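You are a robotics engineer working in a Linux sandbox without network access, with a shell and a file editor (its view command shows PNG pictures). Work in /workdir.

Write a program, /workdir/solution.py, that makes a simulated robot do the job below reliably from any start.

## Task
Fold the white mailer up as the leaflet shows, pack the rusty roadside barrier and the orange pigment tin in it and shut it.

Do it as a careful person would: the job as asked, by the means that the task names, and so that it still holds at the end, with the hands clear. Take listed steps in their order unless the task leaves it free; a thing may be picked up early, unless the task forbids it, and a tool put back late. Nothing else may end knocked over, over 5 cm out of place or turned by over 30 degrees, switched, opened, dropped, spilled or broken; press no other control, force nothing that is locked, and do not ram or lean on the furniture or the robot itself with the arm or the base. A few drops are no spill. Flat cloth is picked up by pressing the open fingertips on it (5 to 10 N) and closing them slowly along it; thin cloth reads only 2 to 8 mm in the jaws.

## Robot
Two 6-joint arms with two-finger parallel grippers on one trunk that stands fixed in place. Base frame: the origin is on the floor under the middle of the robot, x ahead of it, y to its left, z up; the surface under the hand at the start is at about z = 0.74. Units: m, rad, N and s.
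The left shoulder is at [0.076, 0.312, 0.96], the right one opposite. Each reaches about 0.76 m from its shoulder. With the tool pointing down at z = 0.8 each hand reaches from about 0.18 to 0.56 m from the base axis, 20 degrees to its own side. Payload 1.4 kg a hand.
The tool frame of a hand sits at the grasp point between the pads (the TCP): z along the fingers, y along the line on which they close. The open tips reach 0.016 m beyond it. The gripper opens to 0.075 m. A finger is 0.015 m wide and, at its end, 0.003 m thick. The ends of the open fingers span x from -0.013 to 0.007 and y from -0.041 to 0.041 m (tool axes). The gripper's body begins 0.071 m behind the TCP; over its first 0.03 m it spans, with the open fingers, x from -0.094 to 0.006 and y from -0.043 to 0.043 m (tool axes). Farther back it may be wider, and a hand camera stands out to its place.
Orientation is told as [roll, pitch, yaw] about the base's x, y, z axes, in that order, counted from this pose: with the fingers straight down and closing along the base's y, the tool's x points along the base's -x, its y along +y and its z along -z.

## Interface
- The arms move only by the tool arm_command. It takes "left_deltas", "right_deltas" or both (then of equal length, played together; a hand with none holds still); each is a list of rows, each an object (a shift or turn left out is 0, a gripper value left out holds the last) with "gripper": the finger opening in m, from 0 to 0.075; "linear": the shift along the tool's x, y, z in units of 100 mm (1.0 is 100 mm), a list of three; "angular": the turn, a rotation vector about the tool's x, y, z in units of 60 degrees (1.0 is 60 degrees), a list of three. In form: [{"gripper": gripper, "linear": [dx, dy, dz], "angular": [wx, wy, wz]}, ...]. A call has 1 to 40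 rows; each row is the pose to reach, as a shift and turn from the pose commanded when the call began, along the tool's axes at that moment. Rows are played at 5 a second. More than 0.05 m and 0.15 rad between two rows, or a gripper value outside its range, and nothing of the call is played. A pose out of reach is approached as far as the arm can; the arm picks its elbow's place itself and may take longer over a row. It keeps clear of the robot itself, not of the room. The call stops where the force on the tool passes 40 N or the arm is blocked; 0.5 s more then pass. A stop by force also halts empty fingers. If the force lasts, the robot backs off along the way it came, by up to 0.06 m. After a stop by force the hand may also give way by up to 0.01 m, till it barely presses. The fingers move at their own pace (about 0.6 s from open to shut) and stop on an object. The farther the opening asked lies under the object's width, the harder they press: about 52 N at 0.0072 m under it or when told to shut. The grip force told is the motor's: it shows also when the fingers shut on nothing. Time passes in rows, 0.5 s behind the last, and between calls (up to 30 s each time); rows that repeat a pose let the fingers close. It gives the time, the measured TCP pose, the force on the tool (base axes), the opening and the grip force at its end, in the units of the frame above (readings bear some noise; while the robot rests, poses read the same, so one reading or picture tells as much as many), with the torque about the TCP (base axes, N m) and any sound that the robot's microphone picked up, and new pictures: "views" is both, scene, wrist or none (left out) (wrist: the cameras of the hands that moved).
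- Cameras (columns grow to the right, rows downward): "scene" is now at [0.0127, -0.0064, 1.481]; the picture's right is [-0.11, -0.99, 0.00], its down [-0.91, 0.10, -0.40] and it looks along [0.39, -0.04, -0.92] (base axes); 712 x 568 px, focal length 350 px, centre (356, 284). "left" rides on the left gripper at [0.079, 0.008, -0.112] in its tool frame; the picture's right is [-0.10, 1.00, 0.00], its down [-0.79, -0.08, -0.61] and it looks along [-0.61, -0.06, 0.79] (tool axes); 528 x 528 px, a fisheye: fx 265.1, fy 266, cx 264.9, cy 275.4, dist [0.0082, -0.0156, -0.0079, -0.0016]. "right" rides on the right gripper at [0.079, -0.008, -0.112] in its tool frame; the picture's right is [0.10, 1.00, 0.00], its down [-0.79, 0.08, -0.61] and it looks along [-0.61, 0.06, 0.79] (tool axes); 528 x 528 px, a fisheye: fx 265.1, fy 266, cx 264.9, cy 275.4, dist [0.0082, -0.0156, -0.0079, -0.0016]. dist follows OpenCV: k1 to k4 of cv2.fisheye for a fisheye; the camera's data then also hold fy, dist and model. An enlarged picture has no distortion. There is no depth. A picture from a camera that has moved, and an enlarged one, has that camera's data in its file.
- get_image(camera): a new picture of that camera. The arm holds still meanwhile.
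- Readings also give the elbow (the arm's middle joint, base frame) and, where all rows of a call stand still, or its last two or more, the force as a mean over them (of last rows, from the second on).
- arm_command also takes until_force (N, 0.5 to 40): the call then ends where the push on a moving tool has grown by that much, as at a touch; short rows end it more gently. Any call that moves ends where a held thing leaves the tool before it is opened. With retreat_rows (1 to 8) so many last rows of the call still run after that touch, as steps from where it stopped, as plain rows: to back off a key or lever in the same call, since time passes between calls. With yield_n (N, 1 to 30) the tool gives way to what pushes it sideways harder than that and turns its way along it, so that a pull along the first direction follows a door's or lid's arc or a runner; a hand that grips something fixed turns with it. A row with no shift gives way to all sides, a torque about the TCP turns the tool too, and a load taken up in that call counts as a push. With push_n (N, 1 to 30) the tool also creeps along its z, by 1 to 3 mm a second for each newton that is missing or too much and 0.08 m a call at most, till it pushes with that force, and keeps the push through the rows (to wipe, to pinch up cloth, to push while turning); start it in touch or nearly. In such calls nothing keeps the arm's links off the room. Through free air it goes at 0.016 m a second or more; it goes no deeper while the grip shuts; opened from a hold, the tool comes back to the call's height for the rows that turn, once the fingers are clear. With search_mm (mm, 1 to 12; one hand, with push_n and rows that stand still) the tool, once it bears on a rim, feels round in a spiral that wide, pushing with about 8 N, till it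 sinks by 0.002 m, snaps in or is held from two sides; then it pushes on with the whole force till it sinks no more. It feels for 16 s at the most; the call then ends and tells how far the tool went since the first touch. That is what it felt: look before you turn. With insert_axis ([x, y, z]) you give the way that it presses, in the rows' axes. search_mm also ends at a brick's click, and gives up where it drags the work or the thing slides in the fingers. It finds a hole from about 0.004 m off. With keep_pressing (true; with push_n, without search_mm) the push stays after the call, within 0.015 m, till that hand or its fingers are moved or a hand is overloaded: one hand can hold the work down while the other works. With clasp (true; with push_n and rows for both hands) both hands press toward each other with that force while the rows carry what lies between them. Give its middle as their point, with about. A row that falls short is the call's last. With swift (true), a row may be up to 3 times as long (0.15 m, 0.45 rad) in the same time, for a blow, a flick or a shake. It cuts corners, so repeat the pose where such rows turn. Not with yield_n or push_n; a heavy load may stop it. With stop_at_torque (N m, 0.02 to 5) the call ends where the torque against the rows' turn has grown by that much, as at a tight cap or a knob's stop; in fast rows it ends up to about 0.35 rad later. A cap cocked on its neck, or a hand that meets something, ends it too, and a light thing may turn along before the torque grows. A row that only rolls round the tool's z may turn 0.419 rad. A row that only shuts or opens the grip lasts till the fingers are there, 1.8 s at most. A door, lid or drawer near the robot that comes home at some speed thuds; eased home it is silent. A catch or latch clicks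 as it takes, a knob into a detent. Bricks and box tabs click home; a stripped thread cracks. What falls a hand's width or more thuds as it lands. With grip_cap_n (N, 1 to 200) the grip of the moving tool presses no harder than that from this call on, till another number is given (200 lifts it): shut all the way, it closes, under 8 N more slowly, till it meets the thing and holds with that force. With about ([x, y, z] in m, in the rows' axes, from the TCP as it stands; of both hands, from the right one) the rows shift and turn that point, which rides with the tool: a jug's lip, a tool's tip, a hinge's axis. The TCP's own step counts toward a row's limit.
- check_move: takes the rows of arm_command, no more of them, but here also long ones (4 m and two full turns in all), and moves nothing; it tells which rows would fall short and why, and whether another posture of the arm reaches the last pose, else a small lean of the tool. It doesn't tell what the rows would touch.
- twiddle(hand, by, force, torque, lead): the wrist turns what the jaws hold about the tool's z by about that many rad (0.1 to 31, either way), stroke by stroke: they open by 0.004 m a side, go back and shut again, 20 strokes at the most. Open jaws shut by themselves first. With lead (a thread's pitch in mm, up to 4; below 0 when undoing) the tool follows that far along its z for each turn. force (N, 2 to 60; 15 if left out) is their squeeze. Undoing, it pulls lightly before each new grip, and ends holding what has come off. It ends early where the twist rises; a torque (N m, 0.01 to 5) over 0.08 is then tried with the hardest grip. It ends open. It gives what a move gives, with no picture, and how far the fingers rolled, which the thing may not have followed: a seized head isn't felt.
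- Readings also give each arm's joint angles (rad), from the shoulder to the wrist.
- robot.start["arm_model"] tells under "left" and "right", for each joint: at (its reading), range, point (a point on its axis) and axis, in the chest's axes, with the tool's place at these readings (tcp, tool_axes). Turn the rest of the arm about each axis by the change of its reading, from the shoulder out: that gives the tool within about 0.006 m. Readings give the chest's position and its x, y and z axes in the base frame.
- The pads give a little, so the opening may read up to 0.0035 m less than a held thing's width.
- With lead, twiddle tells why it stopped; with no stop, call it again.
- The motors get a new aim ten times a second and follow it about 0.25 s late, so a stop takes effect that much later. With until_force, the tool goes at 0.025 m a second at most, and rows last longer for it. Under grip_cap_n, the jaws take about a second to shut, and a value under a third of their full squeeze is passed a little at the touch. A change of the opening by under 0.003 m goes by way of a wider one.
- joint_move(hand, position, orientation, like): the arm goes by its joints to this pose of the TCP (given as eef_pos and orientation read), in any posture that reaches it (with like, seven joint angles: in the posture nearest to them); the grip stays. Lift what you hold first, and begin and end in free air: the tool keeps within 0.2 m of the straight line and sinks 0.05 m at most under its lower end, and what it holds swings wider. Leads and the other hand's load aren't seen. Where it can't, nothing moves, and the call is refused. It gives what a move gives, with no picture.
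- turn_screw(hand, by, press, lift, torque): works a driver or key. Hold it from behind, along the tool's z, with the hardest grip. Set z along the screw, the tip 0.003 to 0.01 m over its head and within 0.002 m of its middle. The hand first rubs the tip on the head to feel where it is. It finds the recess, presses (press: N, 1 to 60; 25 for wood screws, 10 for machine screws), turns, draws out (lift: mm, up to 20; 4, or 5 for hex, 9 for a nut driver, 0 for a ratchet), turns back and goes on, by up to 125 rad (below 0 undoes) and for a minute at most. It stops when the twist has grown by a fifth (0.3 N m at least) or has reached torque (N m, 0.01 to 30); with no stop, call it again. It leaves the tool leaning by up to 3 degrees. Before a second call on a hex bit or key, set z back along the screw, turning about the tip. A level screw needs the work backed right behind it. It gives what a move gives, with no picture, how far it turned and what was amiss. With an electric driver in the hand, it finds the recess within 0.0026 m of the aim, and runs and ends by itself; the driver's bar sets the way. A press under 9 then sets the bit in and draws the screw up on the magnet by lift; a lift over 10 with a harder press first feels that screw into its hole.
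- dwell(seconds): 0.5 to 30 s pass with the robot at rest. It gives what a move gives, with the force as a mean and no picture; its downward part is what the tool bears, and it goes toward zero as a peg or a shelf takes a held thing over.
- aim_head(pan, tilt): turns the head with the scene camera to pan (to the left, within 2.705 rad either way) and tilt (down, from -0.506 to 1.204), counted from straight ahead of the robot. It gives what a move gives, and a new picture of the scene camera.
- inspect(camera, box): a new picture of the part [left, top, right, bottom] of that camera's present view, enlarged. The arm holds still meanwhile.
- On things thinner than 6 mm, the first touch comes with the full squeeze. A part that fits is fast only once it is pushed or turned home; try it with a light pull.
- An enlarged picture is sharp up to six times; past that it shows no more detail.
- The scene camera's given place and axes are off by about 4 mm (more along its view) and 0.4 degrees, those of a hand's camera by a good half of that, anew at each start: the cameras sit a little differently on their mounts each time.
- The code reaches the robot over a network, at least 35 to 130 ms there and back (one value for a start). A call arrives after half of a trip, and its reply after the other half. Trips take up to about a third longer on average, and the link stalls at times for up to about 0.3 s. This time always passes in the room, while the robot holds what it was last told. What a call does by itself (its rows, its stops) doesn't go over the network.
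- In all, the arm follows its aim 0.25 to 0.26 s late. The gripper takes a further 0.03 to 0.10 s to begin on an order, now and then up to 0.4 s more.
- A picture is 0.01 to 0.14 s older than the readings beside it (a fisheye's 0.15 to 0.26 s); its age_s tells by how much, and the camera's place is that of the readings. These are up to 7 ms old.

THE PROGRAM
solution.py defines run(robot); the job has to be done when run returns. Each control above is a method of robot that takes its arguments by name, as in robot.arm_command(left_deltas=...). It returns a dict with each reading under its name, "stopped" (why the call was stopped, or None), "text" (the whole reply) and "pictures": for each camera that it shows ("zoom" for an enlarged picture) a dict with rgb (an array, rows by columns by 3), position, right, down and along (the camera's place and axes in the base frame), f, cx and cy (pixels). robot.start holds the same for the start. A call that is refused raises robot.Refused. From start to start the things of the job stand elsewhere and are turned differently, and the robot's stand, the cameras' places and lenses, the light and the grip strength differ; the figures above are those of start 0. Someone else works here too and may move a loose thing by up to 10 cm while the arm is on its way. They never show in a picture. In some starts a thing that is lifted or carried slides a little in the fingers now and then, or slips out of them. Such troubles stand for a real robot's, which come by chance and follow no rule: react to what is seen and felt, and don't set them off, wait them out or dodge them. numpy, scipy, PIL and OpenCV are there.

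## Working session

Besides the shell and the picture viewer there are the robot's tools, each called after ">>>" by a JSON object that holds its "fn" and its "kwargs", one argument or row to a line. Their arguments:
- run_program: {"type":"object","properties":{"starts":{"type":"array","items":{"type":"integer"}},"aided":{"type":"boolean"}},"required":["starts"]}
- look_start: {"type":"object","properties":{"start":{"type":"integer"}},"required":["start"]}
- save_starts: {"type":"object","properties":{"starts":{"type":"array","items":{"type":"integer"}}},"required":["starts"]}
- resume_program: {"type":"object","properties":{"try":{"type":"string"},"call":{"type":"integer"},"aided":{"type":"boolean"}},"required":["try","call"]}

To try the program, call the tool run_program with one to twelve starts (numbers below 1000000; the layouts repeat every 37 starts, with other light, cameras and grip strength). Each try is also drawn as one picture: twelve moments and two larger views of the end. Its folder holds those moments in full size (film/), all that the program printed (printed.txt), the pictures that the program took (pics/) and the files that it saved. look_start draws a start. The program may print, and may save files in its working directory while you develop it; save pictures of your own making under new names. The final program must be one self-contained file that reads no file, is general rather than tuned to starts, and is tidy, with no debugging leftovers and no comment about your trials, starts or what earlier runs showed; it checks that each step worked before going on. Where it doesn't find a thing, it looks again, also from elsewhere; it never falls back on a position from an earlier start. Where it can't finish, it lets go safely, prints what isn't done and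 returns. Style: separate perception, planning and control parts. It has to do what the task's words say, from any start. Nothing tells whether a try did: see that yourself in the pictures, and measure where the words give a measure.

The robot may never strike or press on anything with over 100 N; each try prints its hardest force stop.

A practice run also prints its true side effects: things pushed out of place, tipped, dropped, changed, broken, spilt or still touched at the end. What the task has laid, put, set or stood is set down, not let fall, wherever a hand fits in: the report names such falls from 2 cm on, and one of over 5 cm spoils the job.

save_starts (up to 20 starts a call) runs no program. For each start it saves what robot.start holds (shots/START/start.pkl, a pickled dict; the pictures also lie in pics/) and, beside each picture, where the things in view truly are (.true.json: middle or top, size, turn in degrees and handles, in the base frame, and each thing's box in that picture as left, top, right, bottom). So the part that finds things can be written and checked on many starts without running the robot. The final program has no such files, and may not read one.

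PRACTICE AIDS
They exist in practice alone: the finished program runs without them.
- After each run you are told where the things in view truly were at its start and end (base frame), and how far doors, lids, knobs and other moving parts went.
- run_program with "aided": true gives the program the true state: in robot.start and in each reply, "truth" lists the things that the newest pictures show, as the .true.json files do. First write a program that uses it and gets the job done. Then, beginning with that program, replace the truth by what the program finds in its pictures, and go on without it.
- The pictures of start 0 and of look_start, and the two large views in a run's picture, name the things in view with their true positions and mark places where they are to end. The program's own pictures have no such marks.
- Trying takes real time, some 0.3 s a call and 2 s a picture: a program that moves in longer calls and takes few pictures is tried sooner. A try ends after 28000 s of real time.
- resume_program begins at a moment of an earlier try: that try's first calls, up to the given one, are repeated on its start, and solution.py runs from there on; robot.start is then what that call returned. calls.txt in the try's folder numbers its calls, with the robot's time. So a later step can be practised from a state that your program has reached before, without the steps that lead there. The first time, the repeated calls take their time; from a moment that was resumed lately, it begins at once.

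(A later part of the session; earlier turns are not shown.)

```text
truly, at the end (base frame, m): white mailer middle [0.408, 0.263, 0.743], turned -60.0 degrees; rusty roadside barrier middle [0.291, -0.246, 0.752], turned 169.0 degrees; white mailer inside top [0.412, 0.265, 0.744], turned -60.0 degrees; white mailer left back ear middle [0.389, 0.364, 0.774], turned to 85.8 degrees (shut 90.0, open 0.0); white mailer right inner wall middle [0.462, 0.17, 0.81], turned to 72.2 degrees (shut 90.0, open 0.0); white mailer right front ear middle [0.425, 0.158, 0.778], turned to 81.5 degrees (shut 90.0, open 0.0); white mailer left outer wall middle [0.342, 0.376, 0.742], turned to 0.9 degrees (shut 90.0, open 0.0); white mailer left front ear middle [0.324, 0.33, 0.776], turned to 77.3 degrees (shut 90.0, open 0.0); white mailer right wall top middle [0.478, 0.143, 0.799], turned to 40.4 degrees (shut 90.0, open 0.0); white mailer right outer wall middle [0.468, 0.16, 0.77], turned to 51.2 degrees (shut 90.0, open 0.0); white mailer left lid wing middle [0.409, 0.394, 0.867], turned to -0.4 degrees (shut 90.0, open 0.0); white mailer left wall top middle [0.324, 0.407, 0.742], turned to 0.3 degrees (shut 90.0, open 0.0); white mailer right back ear middle [0.487, 0.197, 0.776], turned to 85.3 degrees (shut 90.0, open 0.0); white mailer left inner wall middle [0.311, 0.429, 0.764], turned to 43.8 degrees (shut 90.0, open 0.0); white mailer back wall middle [0.462, 0.295, 0.775], turned to 87.9 degrees (shut 90.0, open 0.0); white mailer right lid wing middle [0.521, 0.202, 0.87], turned to 0.5 degrees (shut 90.0, open 0.0)
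truly, parts that move: white mailer right outer wall turns from 90 (shut) to 0 (open) degrees: 0 at the start, -0.4 to 90.4 on the way, 51.2 at the end; white mailer right front ear turns from 90 (shut) to 0 (open) degrees: -0 at the start, -17 to 138.3 on the way, 81.5 at the end; white mailer right wall top turns from 90 (shut) to 0 (open) degrees: 0 at the start, -0.1 to 72.3 on the way, 40.4 at the end; white mailer front wall turns from 90 (shut) to 0 (open) degrees: 0 at the start, 0 to 145.3 on the way, 83.2 at the end; white mailer right back ear turns from 90 (shut) to 0 (open) degrees: 0 at the start, 0 to 97.1 on the way, 85.3 at the end; white mailer right inner wall turns from 90 (shut) to 0 (open) degrees: 0 at the start, -0.1 to 122.9 on the way, 72.2 at the end; white mailer back wall turns from 90 (shut) to 0 (open) degrees: -0 at the start, -0.2 to 89.3 on the way, 87.9 at the end; white mailer left outer wall turns from 90 (shut) to 0 (open) degrees: 0 at the start, -0.2 to 1 on the way, 0.9 at the end

start 8: the program ran to its end; ended at 1496 s after 637 calls; force stops 0; side effects: order box is still touched; picture: runs/063_start8/film.png
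truly, at the start (base frame, m): white mailer middle [0.495, 0.218, 0.741], turned -67.0 degrees; rusty roadside barrier middle [0.538, -0.246, 0.752], turned -146.0 degrees; white mailer inside top [0.499, 0.22, 0.743], turned -67.0 degrees; orange pigment tin middle [0.52, -0.138, 0.749], turned 31.0 degrees; white mailer front wall middle [0.408, 0.182, 0.741], turned to 0.0 degrees (shut 90.0, open 0.0); white mailer left front ear middle [0.362, 0.295, 0.741], turned to -0.0 degrees (shut 90.0, open 0.0); white mailer right front ear middle [0.457, 0.069, 0.741], turned to -0.0 degrees (shut 90.0, open 0.0); green rag middle [0.427, -0.474, 0.761], its own corners [[0.432, -0.414, 0.742], [0.345, -0.449, 0.742], [0.502, -0.453, 0.764], [0.529, -0.462, 0.741]], 24% lying open; white mailer left outer wall middle [0.444, 0.339, 0.741], turned to 0.0 degrees (shut 90.0, open 0.0); white mailer right outer wall middle [0.545, 0.097, 0.741], turned to 0.0 degrees (shut 90.0, open 0.0); white mailer left wall top middle [0.431, 0.372, 0.741], turned to 0.0 degrees (shut 90.0, open 0.0); white mailer right wall top middle [0.559, 0.064, 0.741], turned to 0.0 degrees (shut 90.0, open 0.0); white mailer left inner wall middle [0.417, 0.405, 0.741], turned to 0.0 degrees (shut 90.0, open 0.0); white mailer back wall middle [0.582, 0.254, 0.741], turned to -0.0 degrees (shut 90.0, open 0.0); white mailer left back ear middle [0.533, 0.367, 0.741], turned to 0.0 degrees (shut 90.0, open 0.0); white mailer right inner wall middle [0.573, 0.032, 0.741], turned to 0.0 degrees (shut 90.0, open 0.0)
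truly, at the end (base frame, m): white mailer middle [0.421, 0.131, 0.742], turned -62.0 degrees; rusty roadside barrier middle [0.549, -0.256, 0.752], turned -160.0 degrees; white mailer inside top [0.425, 0.133, 0.743], turned -62.0 degrees; orange pigment tin middle [0.422, -0.29, 0.749], turned 114.0 degrees; white mailer left back ear middle [0.434, 0.257, 0.781], turned to 66.2 degrees (shut 90.0, open 0.0); white mailer right wall top middle [0.498, -0.015, 0.756], turned to -0.6 degrees (shut 90.0, open 0.0); white mailer right inner wall middle [0.511, -0.041, 0.775], turned to 25.0 degrees (shut 90.0, open 0.0); white mailer right outer wall middle [0.482, 0.016, 0.748], turned to 11.8 degrees (shut 90.0, open 0.0); white mailer back wall middle [0.498, 0.171, 0.762], turned to 39.3 degrees (shut 90.0, open 0.0); white mailer right front ear middle [0.431, 0.022, 0.778], turned to 76.4 degrees (shut 90.0, open 0.0); white mailer right back ear middle [0.533, 0.068, 0.78], turned to 63.2 degrees (shut 90.0, open 0.0); white mailer left outer wall middle [0.361, 0.247, 0.742], turned to 0.3 degrees (shut 90.0, open 0.0); white mailer left front ear middle [0.33, 0.207, 0.777], turned to 57.8 degrees (shut 90.0, open 0.0); white mailer left wall top middle [0.344, 0.279, 0.742], turned to 0.4 degrees (shut 90.0, open 0.0); white mailer left lid wing middle [0.511, 0.303, 0.821], turned to 0.1 degrees (shut 90.0, open 0.0); white mailer lid middle [0.562, 0.205, 0.82], turned to -0.5 degrees (shut 90.0, open 0.0)
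truly, parts that move: white mailer front wall turns from 90 (shut) to 0 (open) degrees: 0 at the start, 0 to 145.9 on the way, 77.1 at the end; white mailer left front ear turns from 90 (shut) to 0 (open) degrees: -0 at the start, -19.5 to 132.9 on the way, 57.8 at the end; white mailer right front ear turns from 90 (shut) to 0 (open) degrees: -0 at the start, -19.5 to 137.5 on the way, 76.4 at the end; white mailer left outer wall turns from 90 (shut) to 0 (open) degrees: 0 at the start, -0.2 to 0.7 on the way, 0.3 at the end; white mailer right outer wall turns from 90 (shut) to 0 (open) degrees: 0 at the start, -0.1 to 75.7 on the way, 11.8 at the end; white mailer left wall top turns from 90 (shut) to 0 (open) degrees: 0 at the start, 0 to 4.6 on the way, 0.4 at the end; white mailer right wall top turns from 90 (shut) to 0 (open) degrees: 0 at the start, -1.1 to 8.7 on the way, -0.6 at the end; white mailer left inner wall turns from 90 (shut) to 0 (open) degrees: 0 at the start, 0 to 75.3 on the way, 42.3 at the end

start 13: the program ran to its end; ended at 1196 s after 505 calls; force stops 0; side effects: order box left back ear is still touched; picture: runs/063_start13/film.png
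truly, at the start (base frame, m): white mailer middle [0.441, 0.172, 0.741], turned -101.0 degrees; rusty roadside barrier middle [0.369, -0.172, 0.752], turned -16.0 degrees; white mailer inside top [0.445, 0.171, 0.743], turned -101.0 degrees; orange pigment tin middle [0.483, -0.286, 0.749], turned -155.0 degrees; white mailer front wall middle [0.349, 0.189, 0.741], turned to 0.0 degrees (shut 90.0, open 0.0); white mailer right front ear middle [0.327, 0.068, 0.741], turned to -0.0 degrees (shut 90.0, open 0.0); white mailer left front ear middle [0.372, 0.309, 0.741], turned to -0.0 degrees (shut 90.0, open 0.0); green rag middle [0.327, -0.524, 0.761], its own corners [[0.332, -0.463, 0.742], [0.245, -0.499, 0.742], [0.402, -0.503, 0.764], [0.429, -0.512, 0.741]], 24% lying open; white mailer right outer wall middle [0.417, 0.043, 0.741], turned to 0.0 degrees (shut 90.0, open 0.0); white mailer left outer wall middle [0.465, 0.3, 0.741], turned to 0.0 degrees (shut 90.0, open 0.0); white mailer right wall top middle [0.41, 0.008, 0.741], turned to 0.0 degrees (shut 90.0, open 0.0); white mailer back wall middle [0.533, 0.154, 0.741], turned to -0.0 degrees (shut 90.0, open 0.0); white mailer left wall top middle [0.471, 0.336, 0.741], turned to 0.0 degrees (shut 90.0, open 0.0); white mailer right inner wall middle [0.404, -0.027, 0.741], turned to 0.0 degrees (shut 90.0, open 0.0); white mailer right back ear middle [0.51, 0.034, 0.741], turned to 0.0 degrees (shut 90.0, open 0.0); white mailer left back ear middle [0.554, 0.275, 0.741], turned to 0.0 degrees (shut 90.0, open 0.0)
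truly, at the end (base frame, m): white mailer middle [0.425, 0.095, 0.741], turned -75.0 degrees; rusty roadside barrier middle [0.354, -0.268, 0.752], turned -15.0 degrees; white mailer inside top [0.429, 0.096, 0.743], turned -75.0 degrees; orange pigment tin middle [0.483, -0.286, 0.749], turned -155.0 degrees; white mailer left back ear middle [0.433, 0.198, 0.772], turned to 84.8 degrees (shut 90.0, open 0.0); white mailer left outer wall middle [0.392, 0.222, 0.742], turned to 0.0 degrees (shut 90.0, open 0.0); white mailer left front ear middle [0.363, 0.184, 0.775], turned to 75.3 degrees (shut 90.0, open 0.0); white mailer left wall top middle [0.383, 0.256, 0.742], turned to 0.3 degrees (shut 90.0, open 0.0); white mailer left lid wing middle [0.457, 0.218, 0.867], turned to 0.3 degrees (shut 90.0, open 0.0); white mailer left inner wall middle [0.376, 0.282, 0.763], turned to 41.3 degrees (shut 90.0, open 0.0); white mailer right inner wall middle [0.454, -0.015, 0.81], turned to 93.8 degrees (shut 90.0, open 0.0); white mailer back wall middle [0.485, 0.11, 0.774], turned to 90.4 degrees (shut 90.0, open 0.0); white mailer right lid wing middle [0.513, 0.003, 0.867], turned to 0.7 degrees (shut 90.0, open 0.0); white mailer right front ear middle [0.414, -0.01, 0.775], turned to 82.3 degrees (shut 90.0, open 0.0); white mailer right wall top middle [0.461, -0.042, 0.795], turned to 12.4 degrees (shut 90.0, open 0.0); white mailer front wall middle [0.363, 0.078, 0.774], turned to 84.4 degrees (shut 90.0, open 0.0)
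truly, parts that move: white mailer front wall turns from 90 (shut) to 0 (open) degrees: 0 at the start, 0 to 146.5 on the way, 84.4 at the end; white mailer right front ear turns from 90 (shut) to 0 (open) degrees: -0 at the start, -20.6 to 138.1 on the way, 82.3 at the end; white mailer left front ear turns from 90 (shut) to 0 (open) degrees: -0 at the start, -20.6 to 137.1 on the way, 75.3 at the end; white mailer right outer wall turns from 90 (shut) to 0 (open) degrees: 0 at the start, -0.2 to 90.4 on the way, 56.3 at the end; white mailer left outer wall turns from 90 (shut) to 0 (open) degrees: 0 at the start, -0.2 to 0.8 on the way, 0 at the end; white mailer right wall top turns from 90 (shut) to 0 (open) degrees: 0 at the start, 0 to 25.5 on the way, 12.4 at the end; white mailer back wall turns from 90 (shut) to 0 (open) degrees: -0 at the start, -0.2 to 90.4 on the way, 90.4 at the end; white mailer left wall top turns from 90 (shut) to 0 (open) degrees: 0 at the start, 0 to 11.4 on the way, 0.3 at the end

start 16: the program ran to its end; ended at 1136 s after 435 calls; force stops 1, the hardest at 40 N; side effects: none; picture: runs/063_start16/film.png
truly, at the start (base frame, m): white mailer middle [0.311, 0.281, 0.741], turned -60.0 degrees; rusty roadside barrier middle [0.243, -0.012, 0.752], turned 108.0 degrees; white mailer inside top [0.315, 0.283, 0.743], turned -60.0 degrees; orange pigment tin middle [0.484, 0.033, 0.749], turned 150.0 degrees; green rag middle [0.277, -0.424, 0.761], its own corners [[0.282, -0.364, 0.742], [0.195, -0.399, 0.742], [0.352, -0.403, 0.764], [0.379, -0.412, 0.741]], 24% lying open; white mailer front wall middle [0.23, 0.233, 0.741], turned to 0.0 degrees (shut 90.0, open 0.0); white mailer left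 outer wall middle [0.245, 0.394, 0.741], turned to 0.0 degrees (shut 90.0, open 0.0); white mailer left front ear middle [0.169, 0.34, 0.741], turned to -0.0 degrees (shut 90.0, open 0.0); white mailer back wall middle [0.393, 0.328, 0.741], turned to -0.0 degrees (shut 90.0, open 0.0); white mailer left wall top middle [0.227, 0.425, 0.741], turned to 0.0 degrees (shut 90.0, open 0.0); white mailer left back ear middle [0.329, 0.433, 0.741], turned to 0.0 degrees (shut 90.0, open 0.0); white mailer right outer wall middle [0.378, 0.168, 0.741], turned to 0.0 degrees (shut 90.0, open 0.0); white mailer right front ear middle [0.293, 0.128, 0.741], turned to -0.0 degrees (shut 90.0, open 0.0); orange t-shirt middle [0.522, -0.472, 0.784], its own corners (two of the hem, then the upper outer ends) [[0.428, -0.481, 0.743], [0.532, -0.453, 0.742], [0.441, -0.601, 0.752], [0.453, -0.413, 0.741]], the middle of its top edge [0.632, -0.505, 0.745], 12% lying open; white mailer left inner wall middle [0.209, 0.455, 0.741], turned to 0.0 degrees (shut 90.0, open 0.0); white mailer right back ear middle [0.453, 0.222, 0.741], turned to 0.0 degrees (shut 90.0, open 0.0)
truly, at the end (base frame, m): white mailer middle [0.331, 0.13, 0.741], turned -92.0 degrees; rusty roadside barrier middle [0.266, -0.249, 0.752], turned 170.0 degrees; white mailer inside top [0.335, 0.13, 0.743], turned -92.0 degrees; orange pigment tin middle [0.466, -0.281, 0.749], turned 27.0 degrees; white mailer front wall middle [0.263, 0.132, 0.773], turned to 77.6 degrees (shut 90.0, open 0.0); white mailer left front ear middle [0.292, 0.234, 0.778], turned to 75.2 degrees (shut 90.0, open 0.0); white mailer right front ear middle [0.286, 0.031, 0.778], turned to 76.9 degrees (shut 90.0, open 0.0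); white mailer right outer wall middle [0.328, 0.002, 0.755], turned to 24.6 degrees (shut 90.0, open 0.0); white mailer left outer wall middle [0.335, 0.261, 0.742], turned to 0.5 degrees (shut 90.0, open 0.0); white mailer back wall middle [0.418, 0.128, 0.762], turned to 38.3 degrees (shut 90.0, open 0.0); white mailer left back ear middle [0.404, 0.23, 0.782], turned to 75.2 degrees (shut 90.0, open 0.0); white mailer right back ear middle [0.398, 0.027, 0.782], turned to 75.8 degrees (shut 90.0, open 0.0); white mailer right wall top middle [0.327, -0.03, 0.77], turned to 1.2 degrees (shut 90.0, open 0.0); white mailer right inner wall middle [0.326, -0.045, 0.801], turned to 43.2 degrees (shut 90.0, open 0.0); white mailer left wall top middle [0.336, 0.297, 0.742], turned to 0.6 degrees (shut 90.0, open 0.0); white mailer lid middle [0.491, 0.126, 0.818], turned to -0.6 degrees (shut 90.0, open 0.0)
truly, parts that move: white mailer front wall turns from 90 (shut) to 0 (open) degrees: 0 at the start, 0 to 149.2 on the way, 77.6 at the end; white mailer left outer wall turns from 90 (shut) to 0 (open) degrees: 0 at the start, -0.2 to 1.8 on the way, 0.5 at the end; white mailer left front ear turns from 90 (shut) to 0 (open) degrees: -0 at the start, -27.3 to 135 on the way, 75.2 at the end; white mailer back wall turns from 90 (shut) to 0 (open) degrees: -0 at the start, -0.4 to 40.2 on the way, 38.3 at the end; white mailer left wall top turns from 90 (shut) to 0 (open) degrees: 0 at the start, -0.1 to 11.3 on the way, 0.6 at the end; white mailer left back ear turns from 90 (shut) to 0 (open) degrees: 0 at the start, 0 to 95.2 on the way, 75.2 at the end; white mailer right outer wall turns from 90 (shut) to 0 (open) degrees: 0 at the start, -0.2 to 40.3 on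 the way, 24.6 at the end; white mailer right front ear turns from 90 (shut) to 0 (open) degrees: -0 at the start, -27.3 to 137.8 on the way, 76.9 at the end

start 19: the program ran to its end; ended at 1668 s after 725 calls; force stops 0; side effects: none; picture: runs/063_start19/film.png
truly, at the start (base frame, m): white mailer middle [0.402, 0.359, 0.741], turned -80.0 degrees; rusty roadside barrier middle [0.413, -0.11, 0.752], turned 3.0 degrees; white mailer inside top [0.406, 0.36, 0.743], turned -80.0 degrees; orange pigment tin middle [0.528, 0.04, 0.749], turned 7.0 degrees; green rag middle [0.327, -0.374, 0.761], its own corners [[0.332, -0.313, 0.742], [0.245, -0.349, 0.742], [0.402, -0.353, 0.764], [0.429, -0.362, 0.741]], 24% lying open; white mailer right front ear middle [0.333, 0.222, 0.741], turned to -0.0 degrees (shut 90.0, open 0.0); white mailer front wall middle [0.31, 0.343, 0.741], turned to 0.0 degrees (shut 90.0, open 0.0); white mailer right outer wall middle [0.426, 0.23, 0.741], turned to 0.0 degrees (shut 90.0, open 0.0); white mailer right wall top middle [0.432, 0.195, 0.741], turned to 0.0 degrees (shut 90.0, open 0.0); orange t-shirt middle [0.572, -0.422, 0.784], its own corners (two of the hem, then the upper outer ends) [[0.478, -0.43, 0.743], [0.583, -0.403, 0.742], [0.492, -0.551, 0.752], [0.503, -0.363, 0.741]], the middle of its top edge [0.682, -0.454, 0.745], 12% lying open; white mailer right inner wall middle [0.438, 0.16, 0.741], turned to 0.0 degrees (shut 90.0, open 0.0); white mailer left front ear middle [0.289, 0.463, 0.741], turned to -0.0 degrees (shut 90.0, open 0.0); white mailer right back ear middle [0.515, 0.255, 0.741], turned to 0.0 degrees (shut 90.0, open 0.0); white mailer back wall middle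 [0.495, 0.376, 0.741], turned to -0.0 degrees (shut 90.0, open 0.0); white mailer left outer wall middle [0.379, 0.488, 0.741], turned to 0.0 degrees (shut 90.0, open 0.0); white mailer left wall top middle [0.372, 0.523, 0.741], turned to 0.0 degrees (shut 90.0, open 0.0)
truly, at the end (base frame, m): white mailer middle [0.388, 0.041, 0.741], turned -94.0 degrees; green rag middle [0.327, -0.374, 0.761], its own corners [[0.332, -0.313, 0.742], [0.245, -0.349, 0.742], [0.402, -0.353, 0.764], [0.429, -0.362, 0.741]], 24% lying open
truly, parts that move: white mailer right front ear turns from 90 (shut) to 0 (open) degrees: -0 at the start, -21.8 to 139.9 on the way, 89.5 at the end; white mailer front wall turns from 90 (shut) to 0 (open) degrees: 0 at the start, 0 to 146.9 on the way, 87.8 at the end; white mailer right outer wall turns from 90 (shut) to 0 (open) degrees: 0 at the start, -0.2 to 90.4 on the way, 89.6 at the end; white mailer right wall top turns from 90 (shut) to 0 (open) degrees: 0 at the start, -0.2 to 88.1 on the way, 84.2 at the end; white mailer right inner wall turns from 90 (shut) to 0 (open) degrees: 0 at the start, -0.2 to 127.7 on the way, 95.2 at the end; white mailer left front ear turns from 90 (shut) to 0 (open) degrees: -0 at the start, -21.8 to 138.7 on the way, 89.5 at the end; white mailer right back ear turns from 90 (shut) to 0 (open) degrees: 0 at the start, 0 to 96.8 on the way, 89.5 at the end; white mailer back wall turns from 90 (shut) to 0 (open) degrees: -0 at the start, -0.1 to 90.5 on the way, 84.4 at the end
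```

```bash
cd /workdir; ls runs | tail -12; wc -l dev/*.py
```

```text
062_start2
062_start7
063_start0
063_start1
063_start13
063_start16
063_start19
063_start2
063_start4
063_start6
063_start7
063_start8
   146 dev/core.py
   146 dev/ctrl.py
   110 dev/dbg.py
    55 dev/dry.py
    12 dev/e10.py
    15 dev/e11.py
    20 dev/e12.py
    11 dev/e13.py
    32 dev/e14.py
    19 dev/e15.py
    20 dev/e16.py
    14 dev/e17.py
    14 dev/e18.py
    18 dev/e19.py
    18 dev/e20.py
     3 dev/e21.py
    30 dev/e22.py
    15 dev/e23.py
     7 dev/e24.py
     6 dev/e25.py
     5 dev/e26.py
     7 dev/e27.py
    13 dev/e28.py
     7 dev/ed.py
    20 dev/evl.py
   145 dev/eyes.py
    24 dev/fake.py
    18 dev/g1.py
    29 dev/g2.py
   258 dev/job.py
    30 dev/lib.py
   176 dev/model.py
    12 dev/mont.py
   191 dev/moves.py
   305 dev/plan.py
    27 dev/scan.py
   197 dev/skills.py
   277 dev/strokes.py
   162 dev/survey.py
    18 dev/t10.py
    28 dev/t11.py
     8 dev/t12.py
    15 dev/t13.py
    13 dev/t14.py
    22 dev/t15.py
    22 dev/t16.py
    10 dev/t17.py
    27 dev/t18.py
     9 dev/t19.py
    28 dev/t20.py
    30 dev/t21.py
    42 dev/t22.py
    22 dev/t23.py
    14 dev/t24.py
    12 dev/t25.py
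     7 dev/t26.py
    14 dev/t27.py
    20 dev/t30.py
     8 dev/t9.py
    15 dev/top.py
     8 dev/undef.py
    20 dev/util.py
   226 dev/vision.py
    21 dev/why.py
   231 dev/work.py
  3504 total
```

```bash
cd /workdir; cat dev/job.py
```

```text
HANDLES = ("front", "left inner", "right inner", "left back ear", "right back ear")
CLAMPS = (clamp_move, front_clamp_move)
GRIPPABLE, WELL_UP = 21, 28
RAISING_PLACE = (0.40, 0.2, -26)
WORKING_PLACE = (0.42, 0.08, -79)
SECOND_PLACE = (0.44, 0.03, -96)
CLOSING_PLACE = (0.38, 0.03, -102)


class Job(Skills):
    sliding = back_is_up = False

    def achieve(self, what, done, act, tries=4):
        """Acts till the pictures show it done; where the hands find no way, the mailer is laid otherwise."""
        mishaps = 0
        for _ in range(tries):
            if done():
                return
            try:
                act()
            except (Astray, Stuck) as trouble:
                print("  !! STUCK", trouble) if isinstance(trouble, Stuck) else None
                mishaps += 1 + isinstance(trouble, Stuck)
                self.find_again()
                if mishaps > 1:
                    self.lay_otherwise(mishaps - 2)
        if not done():
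            raise Stuck(what)

    def lay_otherwise(self, choice):
        places = [pose for pose in self.planner.places(self.mailer, self.home()) if not self.lies_at(pose)]
        if self.handles() and len(places) > choice and not self.sliding:
            self.slide_to(places[choice])

    def home(self):
        """Where the mailer is best worked on: beside the leaflet while it is flat, then between the hands."""
        m, room = self.mailer, self.room
        if all(map(m.latched, HANDS)):
            x, y, yaw = CLOSING_PLACE
        elif m.locked():
            x, y, yaw = SECOND_PLACE
        elif self.back_is_up:
            x, y, yaw = WORKING_PLACE
        elif min(m[side + " back ear"] for side in HANDS) > 62:
            x, y, yaw = RAISING_PLACE[0], min(RAISING_PLACE[1], room.left - 0.27), RAISING_PLACE[2]
        else:
            x, y, yaw = max(0.37, room.near + 0.15), room.left - 0.27, -88
        liked = np.array([max(x, room.near + 0.075), y, yaw])
        return next(iter(self.planner.places(m, liked, 1)), liked)

    def lies_at(self, pose):
        m = self.mailer
        return np.linalg.norm(m.origin[:2] - pose[:2]) < 0.012 and abs((m.yaw - pose[2] + 180) % 360 - 180) < 4

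    def handles(self):
        m = self.mailer
        bases = {"front": "floor", "left inner": "left wall", "right inner": "right wall"}
        return ["front"] if m.locked() else [name for name in HANDLES if m[name] > GRIPPABLE and m[bases.get(name, "back")] < 10]

    def slide_to(self, goal):
        def slide():
            way = self.planner.slide_way(self.mailer, goal)
            if way is None:
                raise Stuck("the mailer has no free way to where the hands reach it")
            for count in (24, 17, 11, 6):
                plan = self.plan(*(slide_move(self.mailer, name, way[:count]) for name in self.handles()))
                if plan.cost < 40:
                    break
            self.bend(plan, *self.handles())
        self.sliding = True
        try:
            self.achieve("the mailer can't be slid to where the hands reach it", lambda: self.lies_at(goal), slide, 6)
        finally:
            self.sliding = False

    def where_best(self, weigh, good):
        """What weigh(mailer) gives, as a cost and a plan; where the mailer lies badly for it, it is slid elsewhere first."""
        cost, plan = weigh(self.mailer)
        for _ in range(2):
            if cost < good or not self.handles():
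                break
            best = min(cost, 100) - 5, None
            for pose in self.planner.places(self.mailer, self.home()):
                if best[0] > good / 2 and not self.lies_at(pose):
                    best = min(best, (weigh(self.mailer.laid(*pose))[0], pose), key=lambda pair: pair[0])
            if best[1] is None:
                break
            self.slide_to(best[1])
            cost, plan = weigh(self.mailer)
        return plan

    def reach(self, *moves, good=15):
        """A plan for one of these moves."""
        def weigh(mailer):
            plan = self.plan(*moves, mailer=mailer)
            return plan.cost, plan
        return self.where_best(weigh, good)

    def hold_for(self, *choices, **changes):
        """A plan for the other hand's hold; a choice is that hold's move and the moves to be made under it."""
        def weigh(mailer):
            best = np.inf, None
            for choice in choices:
                if best[0] > 15:
                    best = min(best, self.plan_hold(mailer, changes, *choice), key=lambda pair: pair[0])
            return best
        return self.where_best(weigh, 28)

    def lift_edge(self, name):
        """Pinches a flat panel up till it rests high enough to be gripped."""
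        self.achieve(f"the {name} doesn't come up", lambda: self.mailer[name] > WELL_UP,
                     lambda: self.pinch(self.reach(pinch_move(name)), name), 8)

    def lift_edges(self, names):
        """Those that the hands get at best come first."""
        while low := [name for name in names if self.mailer[name] <= GRIPPABLE]:
            self.lift_edge(min(low, key=lambda name: self.plan(pinch_move(name), rounds=3).cost))

    def fold_ear(self, ear, move):
        self.achieve(f"the {ear} doesn't stay in", lambda: self.mailer[ear] > 70,
                     lambda: self.bend(self.reach(move), ear, ear.split()[1]))

    def raise_back(self):
        """Lifts the back wall by an ear till it rests half way up."""
        def lifts(angle):
            return [back_wall_move(side, angle) for side in HANDS]

        def lift():
            plan = self.plan(*lifts(106))
            if plan.cost > 12:
                plan = self.reach(*lifts(84 if self.mailer["back"] < 14 else 106), good=12)
            self.bend(plan, "back", "left back ear", "right back ear")
        enough = iter((40, 40, 40, 39, 36, 33, 30))
        self.achieve("the back wall doesn't come up", lambda: self.mailer["back"] > next(enough), lift, 6)
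        self.back_is_up = True

    def stand_front(self):
        """Folds the front wall down over the floor, from where it springs back upright."""
        enough = iter((85, 84, 82, 78, 75))

        def flatten():
            hold = self.hold_for(*((side_pin_move, flatten_move(hand)) for hand in HANDS))
            self.pin(hold)
            plan = self.plan(flatten_move(other(hold.hand)))
            self.flatten(plan)
            self.let_go()
            self.look(plan.hand, unsure={"front": (55, 105), "left front ear": (-55, 5), "right front ear": (-55, 5)})
        self.achieve("the front wall doesn't stay up", lambda: self.mailer["front"] > next(enough), flatten)

    def lift_side(self, side):
        wall, inner = side + " wall", side + " inner"

        def lift():
            if self.mailer.latched(other(side)) and not self.holding:
                self.pin(self.hold_for(*((clamp, side_move(side), roll_move(side)) for clamp in CLAMPS)))
            elif not self.holding:
                self.pin(self.hold_for((pin_move, side_move(side))))
            self.bend(self.plan(side_move(side)), wall, inner)
        self.achieve(f"the {wall} doesn't come up", lambda: self.mailer[wall] > 22, lift)

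    def roll_in(self, side):
        """The other hand holds the mailer down, and the back wall upright while no side does."""
        wall = side + " wall"

        def roll():
            if self.mailer[wall] < 15:
                self.lift_side(side)
                if not self.mailer.latched(other(side)):
                    self.let_go()
            if self.mailer.latched(other(side)) and not self.holding:
                self.pin(self.hold_for(*((clamp, roll_move(side)) for clamp in CLAMPS)))
            elif not self.holding:
                self.prop(self.hold_for((prop_move, roll_move(side)), back=89))
            self.roll(self.plan(roll_move(side)), side)
        self.achieve(f"the {wall} doesn't lock", lambda: self.mailer.latched(side), roll, 4)
        self.let_go()

    def crease(self, name, move, enough):
        self.achieve(f"the {name} doesn't stay bent", lambda: self.mailer[name] > enough,
                     lambda: self.bend(self.reach(move), name))

    def flatten_wing(self, side):
        """Pinches a wing against the lid, from where it springs back square."""
        wing = side + " wing"

        def flatten():
            if not self.holding:
                self.pin(self.hold_for((front_clamp_move, wing_flat_move(side))))
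            self.close(self.plan(wing_flat_move(side)), {wing: (35, 115)})
        self.achieve(f"the {wing} doesn't stay square", lambda: self.mailer[wing] > 86, flatten, 3)
        self.let_go()

    def shut(self):
        """Tucks the flap in and presses the lid home; a lid that came down with its flap outside is led up again."""
        def tuck():
            if self.mailer.ajar < 70:
                self.bend(self.reach(reopen_move()), "lid", "flap")
            self.crease("flap", flap_move(110), 45)
            self.pin(self.hold_for(*((backstop_move, tuck_move(hand)) for hand in HANDS)))
            self.tuck(self.plan(tuck_move(other(self.holding[0]))))

        def press():
            self.close(self.plan(shut_move()), {"lid": (65, 98)})
            pressed.append(self.mailer.ajar < 22)
        pressed = []
        self.achieve("the lid isn't tucked in", lambda: self.mailer.ajar < 25, tuck)
        self.achieve("the lid doesn't stay shut", lambda: any(pressed), press, 3)

    def clear_table(self):
        """Sets the goods aside where they would be in the way of the folding."""
        for name in (*GOODS, *GOODS):
            try:
                plans = (self.plan(aside_move(self.room, name, pose)) for pose in self.planner.spots(name, self.mailer, WORKING_PLACE))
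                plan = next((plan for plan in plans if plan.cost < 15), None)
                if plan:
                    self.carry(plan, name)
            except Astray:
                self.find_again()

    def pack(self, name):
        def packed():
            return self.mailer.encloses(self.room.blocks[name].rim(), 5 if name == "barrier" else 0).all()
        self.achieve(f"the {name} isn't in the mailer", packed, lambda: self.carry(self.plan(pack_move(self.room, name)), name), 6)

    def fold_ends(self):
        self.lift_edges(HANDLES)
        for side in HANDS:
            self.fold_ear(side + " back ear", back_ear_move(side))
        self.raise_back()

    def fold_front(self):
        self.slide_to(self.home())
        self.stand_front()
        for side in HANDS:
            self.fold_ear(side + " front ear", front_ear_move(side))

    def fold_side(self, side):
        if self.mailer.latched(other(side)):
            self.slide_to(self.home())
        self.lift_side(side)
        if not self.mailer.latched(other(side)):
            self.let_go()
        self.roll_in(side)

    def pack_goods(self):
        self.slide_to(self.home())
        for name in GOODS:
            self.pack(name)
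        for name in GOODS:
            del self.room.blocks[name]

    def fold_wings(self):
        for side in HANDS:
            self.crease(side + " wing", wing_move(side, 100), 36)
        for side in HANDS:
            self.flatten_wing(side)
```

```bash
cd /workdir; cat dev/skills.py
```

```text
class Skills(Workplace):
    """The strokes as the hands play them."""

    def pinch(self, plan, name):
        hand, stroke, rest = plan.hand, self.approach(plan), self.mailer[name]
        self.hands.follow(hand, stroke["hover"])
        self.hands.settle(hand)
        self.hands.follow(hand, stroke["land"])
        stroke = plan(self.mailer, held=self.hands.squeeze(hand, 40, 12))
        tell(self, hand, "shut")
        self.hands.anchor(hand, stroke["tip"][0])
        for step in stroke["tip"]:
            step.opening = 40
        self.hands.follow(hand, stroke["tip"])
        tell(self, hand, "tipped")
        self.hands.follow(hand, stroke["leave"], grip_cap_n=200)
        self.mailer = stroke["leave"][-1].mailer
        self.look(hand, unsure={name: (rest - 3, self.mailer[name] + 30)})

    def take(self, plan):
        """Grips a panel and leads it; gives the stroke, or None where the fingers shut on nothing."""
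        hand, stroke = plan.hand, self.approach(plan)
        self.hands.follow(hand, stroke["reach"] + stroke["lead"][:1])
        width = self.hands.squeeze(hand, 0)
        tell(self, hand, "gripped")
        if not 1 < width < 4.5:
            raise Astray
        for steps in ([stroke["lead"][i:i + 3] for i in range(1, len(stroke["lead"]), 3)] if EACH else [stroke["lead"][1:]]):
            self.hands.follow(hand, steps)
            tell(self, hand, "led")
        return stroke

    def bend(self, plan, *names):
        """Leads a panel in a grip, lets go and looks at these creases."""
        before, stroke = self.mailer, self.take(plan)
        self.hands.follow(plan.hand, stroke["leave"])
        self.mailer = stroke["leave"][-1].mailer
        self.look(plan.hand, unsure={name: (min(before[name], self.mailer[name] - 25), self.mailer[name] + 15) for name in names})

    def plan_hold(self, mailer, changes, hold_move, *moves):
        """Plans the other hand's hold, which makes these changes, so that it leaves room for these moves.

        Gives the whole cost and the plan for the hold.
        """
        tried, beside = [], None
        while len(tried) < 4 and all(cost > 12 for cost, _ in tried):
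            state, steps, cost = mailer.folded(changes), [], 0.0
            for move in moves:
                plan = self.plan(move, mailer=state, beside=beside)
                steps, cost = steps + steps_of(plan(state)), cost + plan.cost
                state = steps[-1].mailer
            hold = self.plan(hold_move(other(plan.hand), [step.mailer for step in steps[4:-3:3]]), mailer=mailer,
                             beside=self.planner.swept(plan.hand, steps))
            tried.append((cost + hold.cost, hold))
            if beside is None and cost >= 100:
                break
            beside = self.planner.swept(hold.hand, hold(mailer)["stay"][:1])
        return min(tried, key=lambda pair: pair[0])

    def pin(self, hold):
        stroke = self.approach(hold)
        self.hands.follow(hold.hand, stroke["hover"] + stroke["land"])
        tell(self, hold.hand, "pinned")
        self.holding = hold.hand, stroke["leave"]
        if stroke["hover"][0].opening > 0 and self.hands[hold.hand].width < 1:
            raise Astray

    def prop(self, hold):
        stroke = self.take(hold)
        self.holding, self.mailer = (hold.hand, stroke["leave"]), stroke["lead"][-1].mailer

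    def flatten(self, plan):
        hand, stroke = plan.hand, self.approach(plan)
        self.hands.follow(hand, stroke["reach"] + stroke["lead"][:1])
        self.hands.squeeze(hand, 0)
        self.hands.follow(hand, stroke["lead"][1:])
        tell(self, hand, "upright")
        for steps in ([[s] for s in stroke["press"]] if EACH else [stroke["press"]]):
            self.hands.follow(hand, steps)
            tell(self, hand, "pressed")
        for steps in stroke["ease"][:2], stroke["ease"][2:]:
            self.hands.follow(hand, steps)
        self.hands.follow(hand, stroke["leave"])
        self.mailer = stroke["leave"][-1].mailer

    def seat(self, hand, stroke):
        """Works a roll's tabs into their slots; tells whether they clicked."""
        clicks = self.hands.clicks
        self.hands.insist(hand, stroke["home"] + stroke["seat"][:-1])
        tell(self, hand, "seated")
        for _ in range(5):
            if self.hands[hand].lag() > 0.025:
                break
            last = self.hands.clicks > clicks
            self.hands.insist(hand, stroke["seat"][-1:])
            self.hands.squeeze(hand, 5, 25)
            self.hands.squeeze(hand, 13, 25)
            tell(self, hand, "squeezed")
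            if last:
                break
        return self.hands.clicks > clicks

    def roll(self, plan, side):
        """Rolls a side in and sees whether it stays."""
        hand, stroke = plan.hand, self.approach(plan)
        wall, top, inner = (f"{side} {part}" for part in ("wall", "top", "inner"))
        self.hands.follow(hand, stroke["reach"])
        for part in ([[s] for s in stroke["over"]] if EACH else [stroke["over"]]):
            self.hands.follow(hand, part, grip_cap_n=25)
            tell(self, hand, "rolled")
        if self.hands[hand].lag() < 0.02 and self.seat(hand, stroke):
            self.hands.insist(hand, stroke["leave"], grip_cap_n=200)
            self.mailer = stroke["leave"][-1].mailer.folded({"back": 90, side + " front ear": 90, side + " back ear": 90})
            self.look(hand)
        else:
            self.mailer = stroke["leave"][-1].mailer
            self.withdraw(hand)
            self.mailer = self.mailer.folded({wall: 48, top: 20, inner: 72})
            self.look(hand, unsure={wall: (0, 92), inner: (35, 115), top: (0, 92)})

    def close(self, plan, unsure):
        """Plays a stroke on the lid and looks at these creases."""
        hand, stroke = plan.hand, self.approach(plan)
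        self.hands.follow(hand, stroke["reach"])
        for steps in ([[s] for s in stroke["close"]] if EACH else [stroke["close"]]):
            self.hands.follow(hand, steps)
            tell(self, hand, "close")
        snap(self)
        self.hands.follow(hand, stroke["leave"])
        self.mailer = stroke["leave"][-1].mailer
        self.look(hand, unsure=unsure)

    def tuck(self, plan):
        hand, stroke = plan.hand, self.approach(plan)
        self.hands.follow(hand, stroke["reach"])
        reached = self.hands.steer(hand, stroke["close"])
        self.hands[hand].trim = np.zeros(6)
        if reached == len(stroke["close"]):
            self.hands.follow(hand, stroke["leave"])
        else:
            self.hands.follow(hand, stroke["close"][reached::-1] + stroke["reach"][::-1])
        self.let_go()
        self.mailer = stroke["leave"][-1].mailer
        self.look(hand, guesses=self.possible_states())

    def pick(self, plan, name):
        """Takes one of the goods where the hand's camera shows it; gives how wide it is in the fingers."""
        hand, blocks = plan.hand, self.room.blocks
        self.set_out(plan)
        seen = self.spot(name, self.eyes.wrist(hand), blocks[name], 0.04)
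        if seen is None or abs(np.sin(seen.yaw - blocks[name].yaw)) > 0.3:
            raise Astray
        blocks[name] = Block(seen.centre, GOODS[name], blocks[name].yaw + np.arctan(np.tan(seen.yaw - blocks[name].yaw)))
        stroke = plan(self.mailer)
        self.hands.follow(hand, stroke["hover"] + stroke["reach"][:1])
        self.hands.settle(hand)
        self.hands.follow(hand, stroke["reach"][1:])
        width = self.hands.squeeze(hand, 0, 25)
        tell(self, hand, "picked")
        if not 12 < width < GOODS[name][1] / MM + 5:
            raise Astray
        return width

    def carry(self, plan, name):
        """Sets one of the goods down elsewhere, or back where the way there fails, and looks where it stands."""
        hand, arm, blocks, width = plan.hand, self.hands[plan.hand], self.room.blocks, self.pick(plan, name)
        stroke, (p, R) = plan(self.mailer, width=width), arm.kin.forward(arm.angles())[:2]
        good, arrived = blocks[name], False
        load = (good.rim() - p) @ R
        try:
            if self.hands.follow(hand, stroke["lift"]):
                self.go_to(hand, stroke["set"][0], load)
                if self.mailer.encloses(stroke["set"][-1].p):
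                    self.look(hand)
                arrived = True
        finally:
            if not arrived and abs(arm.width - width) < 5:
                self.go_to(hand, stroke["lift"][-1], load)
                self.hands.follow(hand, stroke["back"])
        if not arrived:
            raise Astray
        stroke = plan(self.mailer, width=width)
        self.hands.follow(hand, stroke["set"][:2])
        self.hands.settle(hand)
        self.hands.follow(hand, stroke["set"][2:])
        tell(self, hand, "set")
        p_set, R_set = arm.kin.forward(arm.angles())[:2]
        left = Block(p_set + R_set @ R.T @ (good.centre - p), GOODS[name])
        self.hands.squeeze(hand, stroke["leave"][0].opening)
        self.hands.follow(hand, stroke["leave"])
        seen = self.spot(name, self.eyes.wrist(hand), left, 0.03) or left
        print("  left at", left.centre, seen.centre, np.degrees(seen.yaw))
        blocks[name] = Block(seen.centre + arm.shift, GOODS[name], seen.yaw)
        if seen is left:
            raise Astray
```

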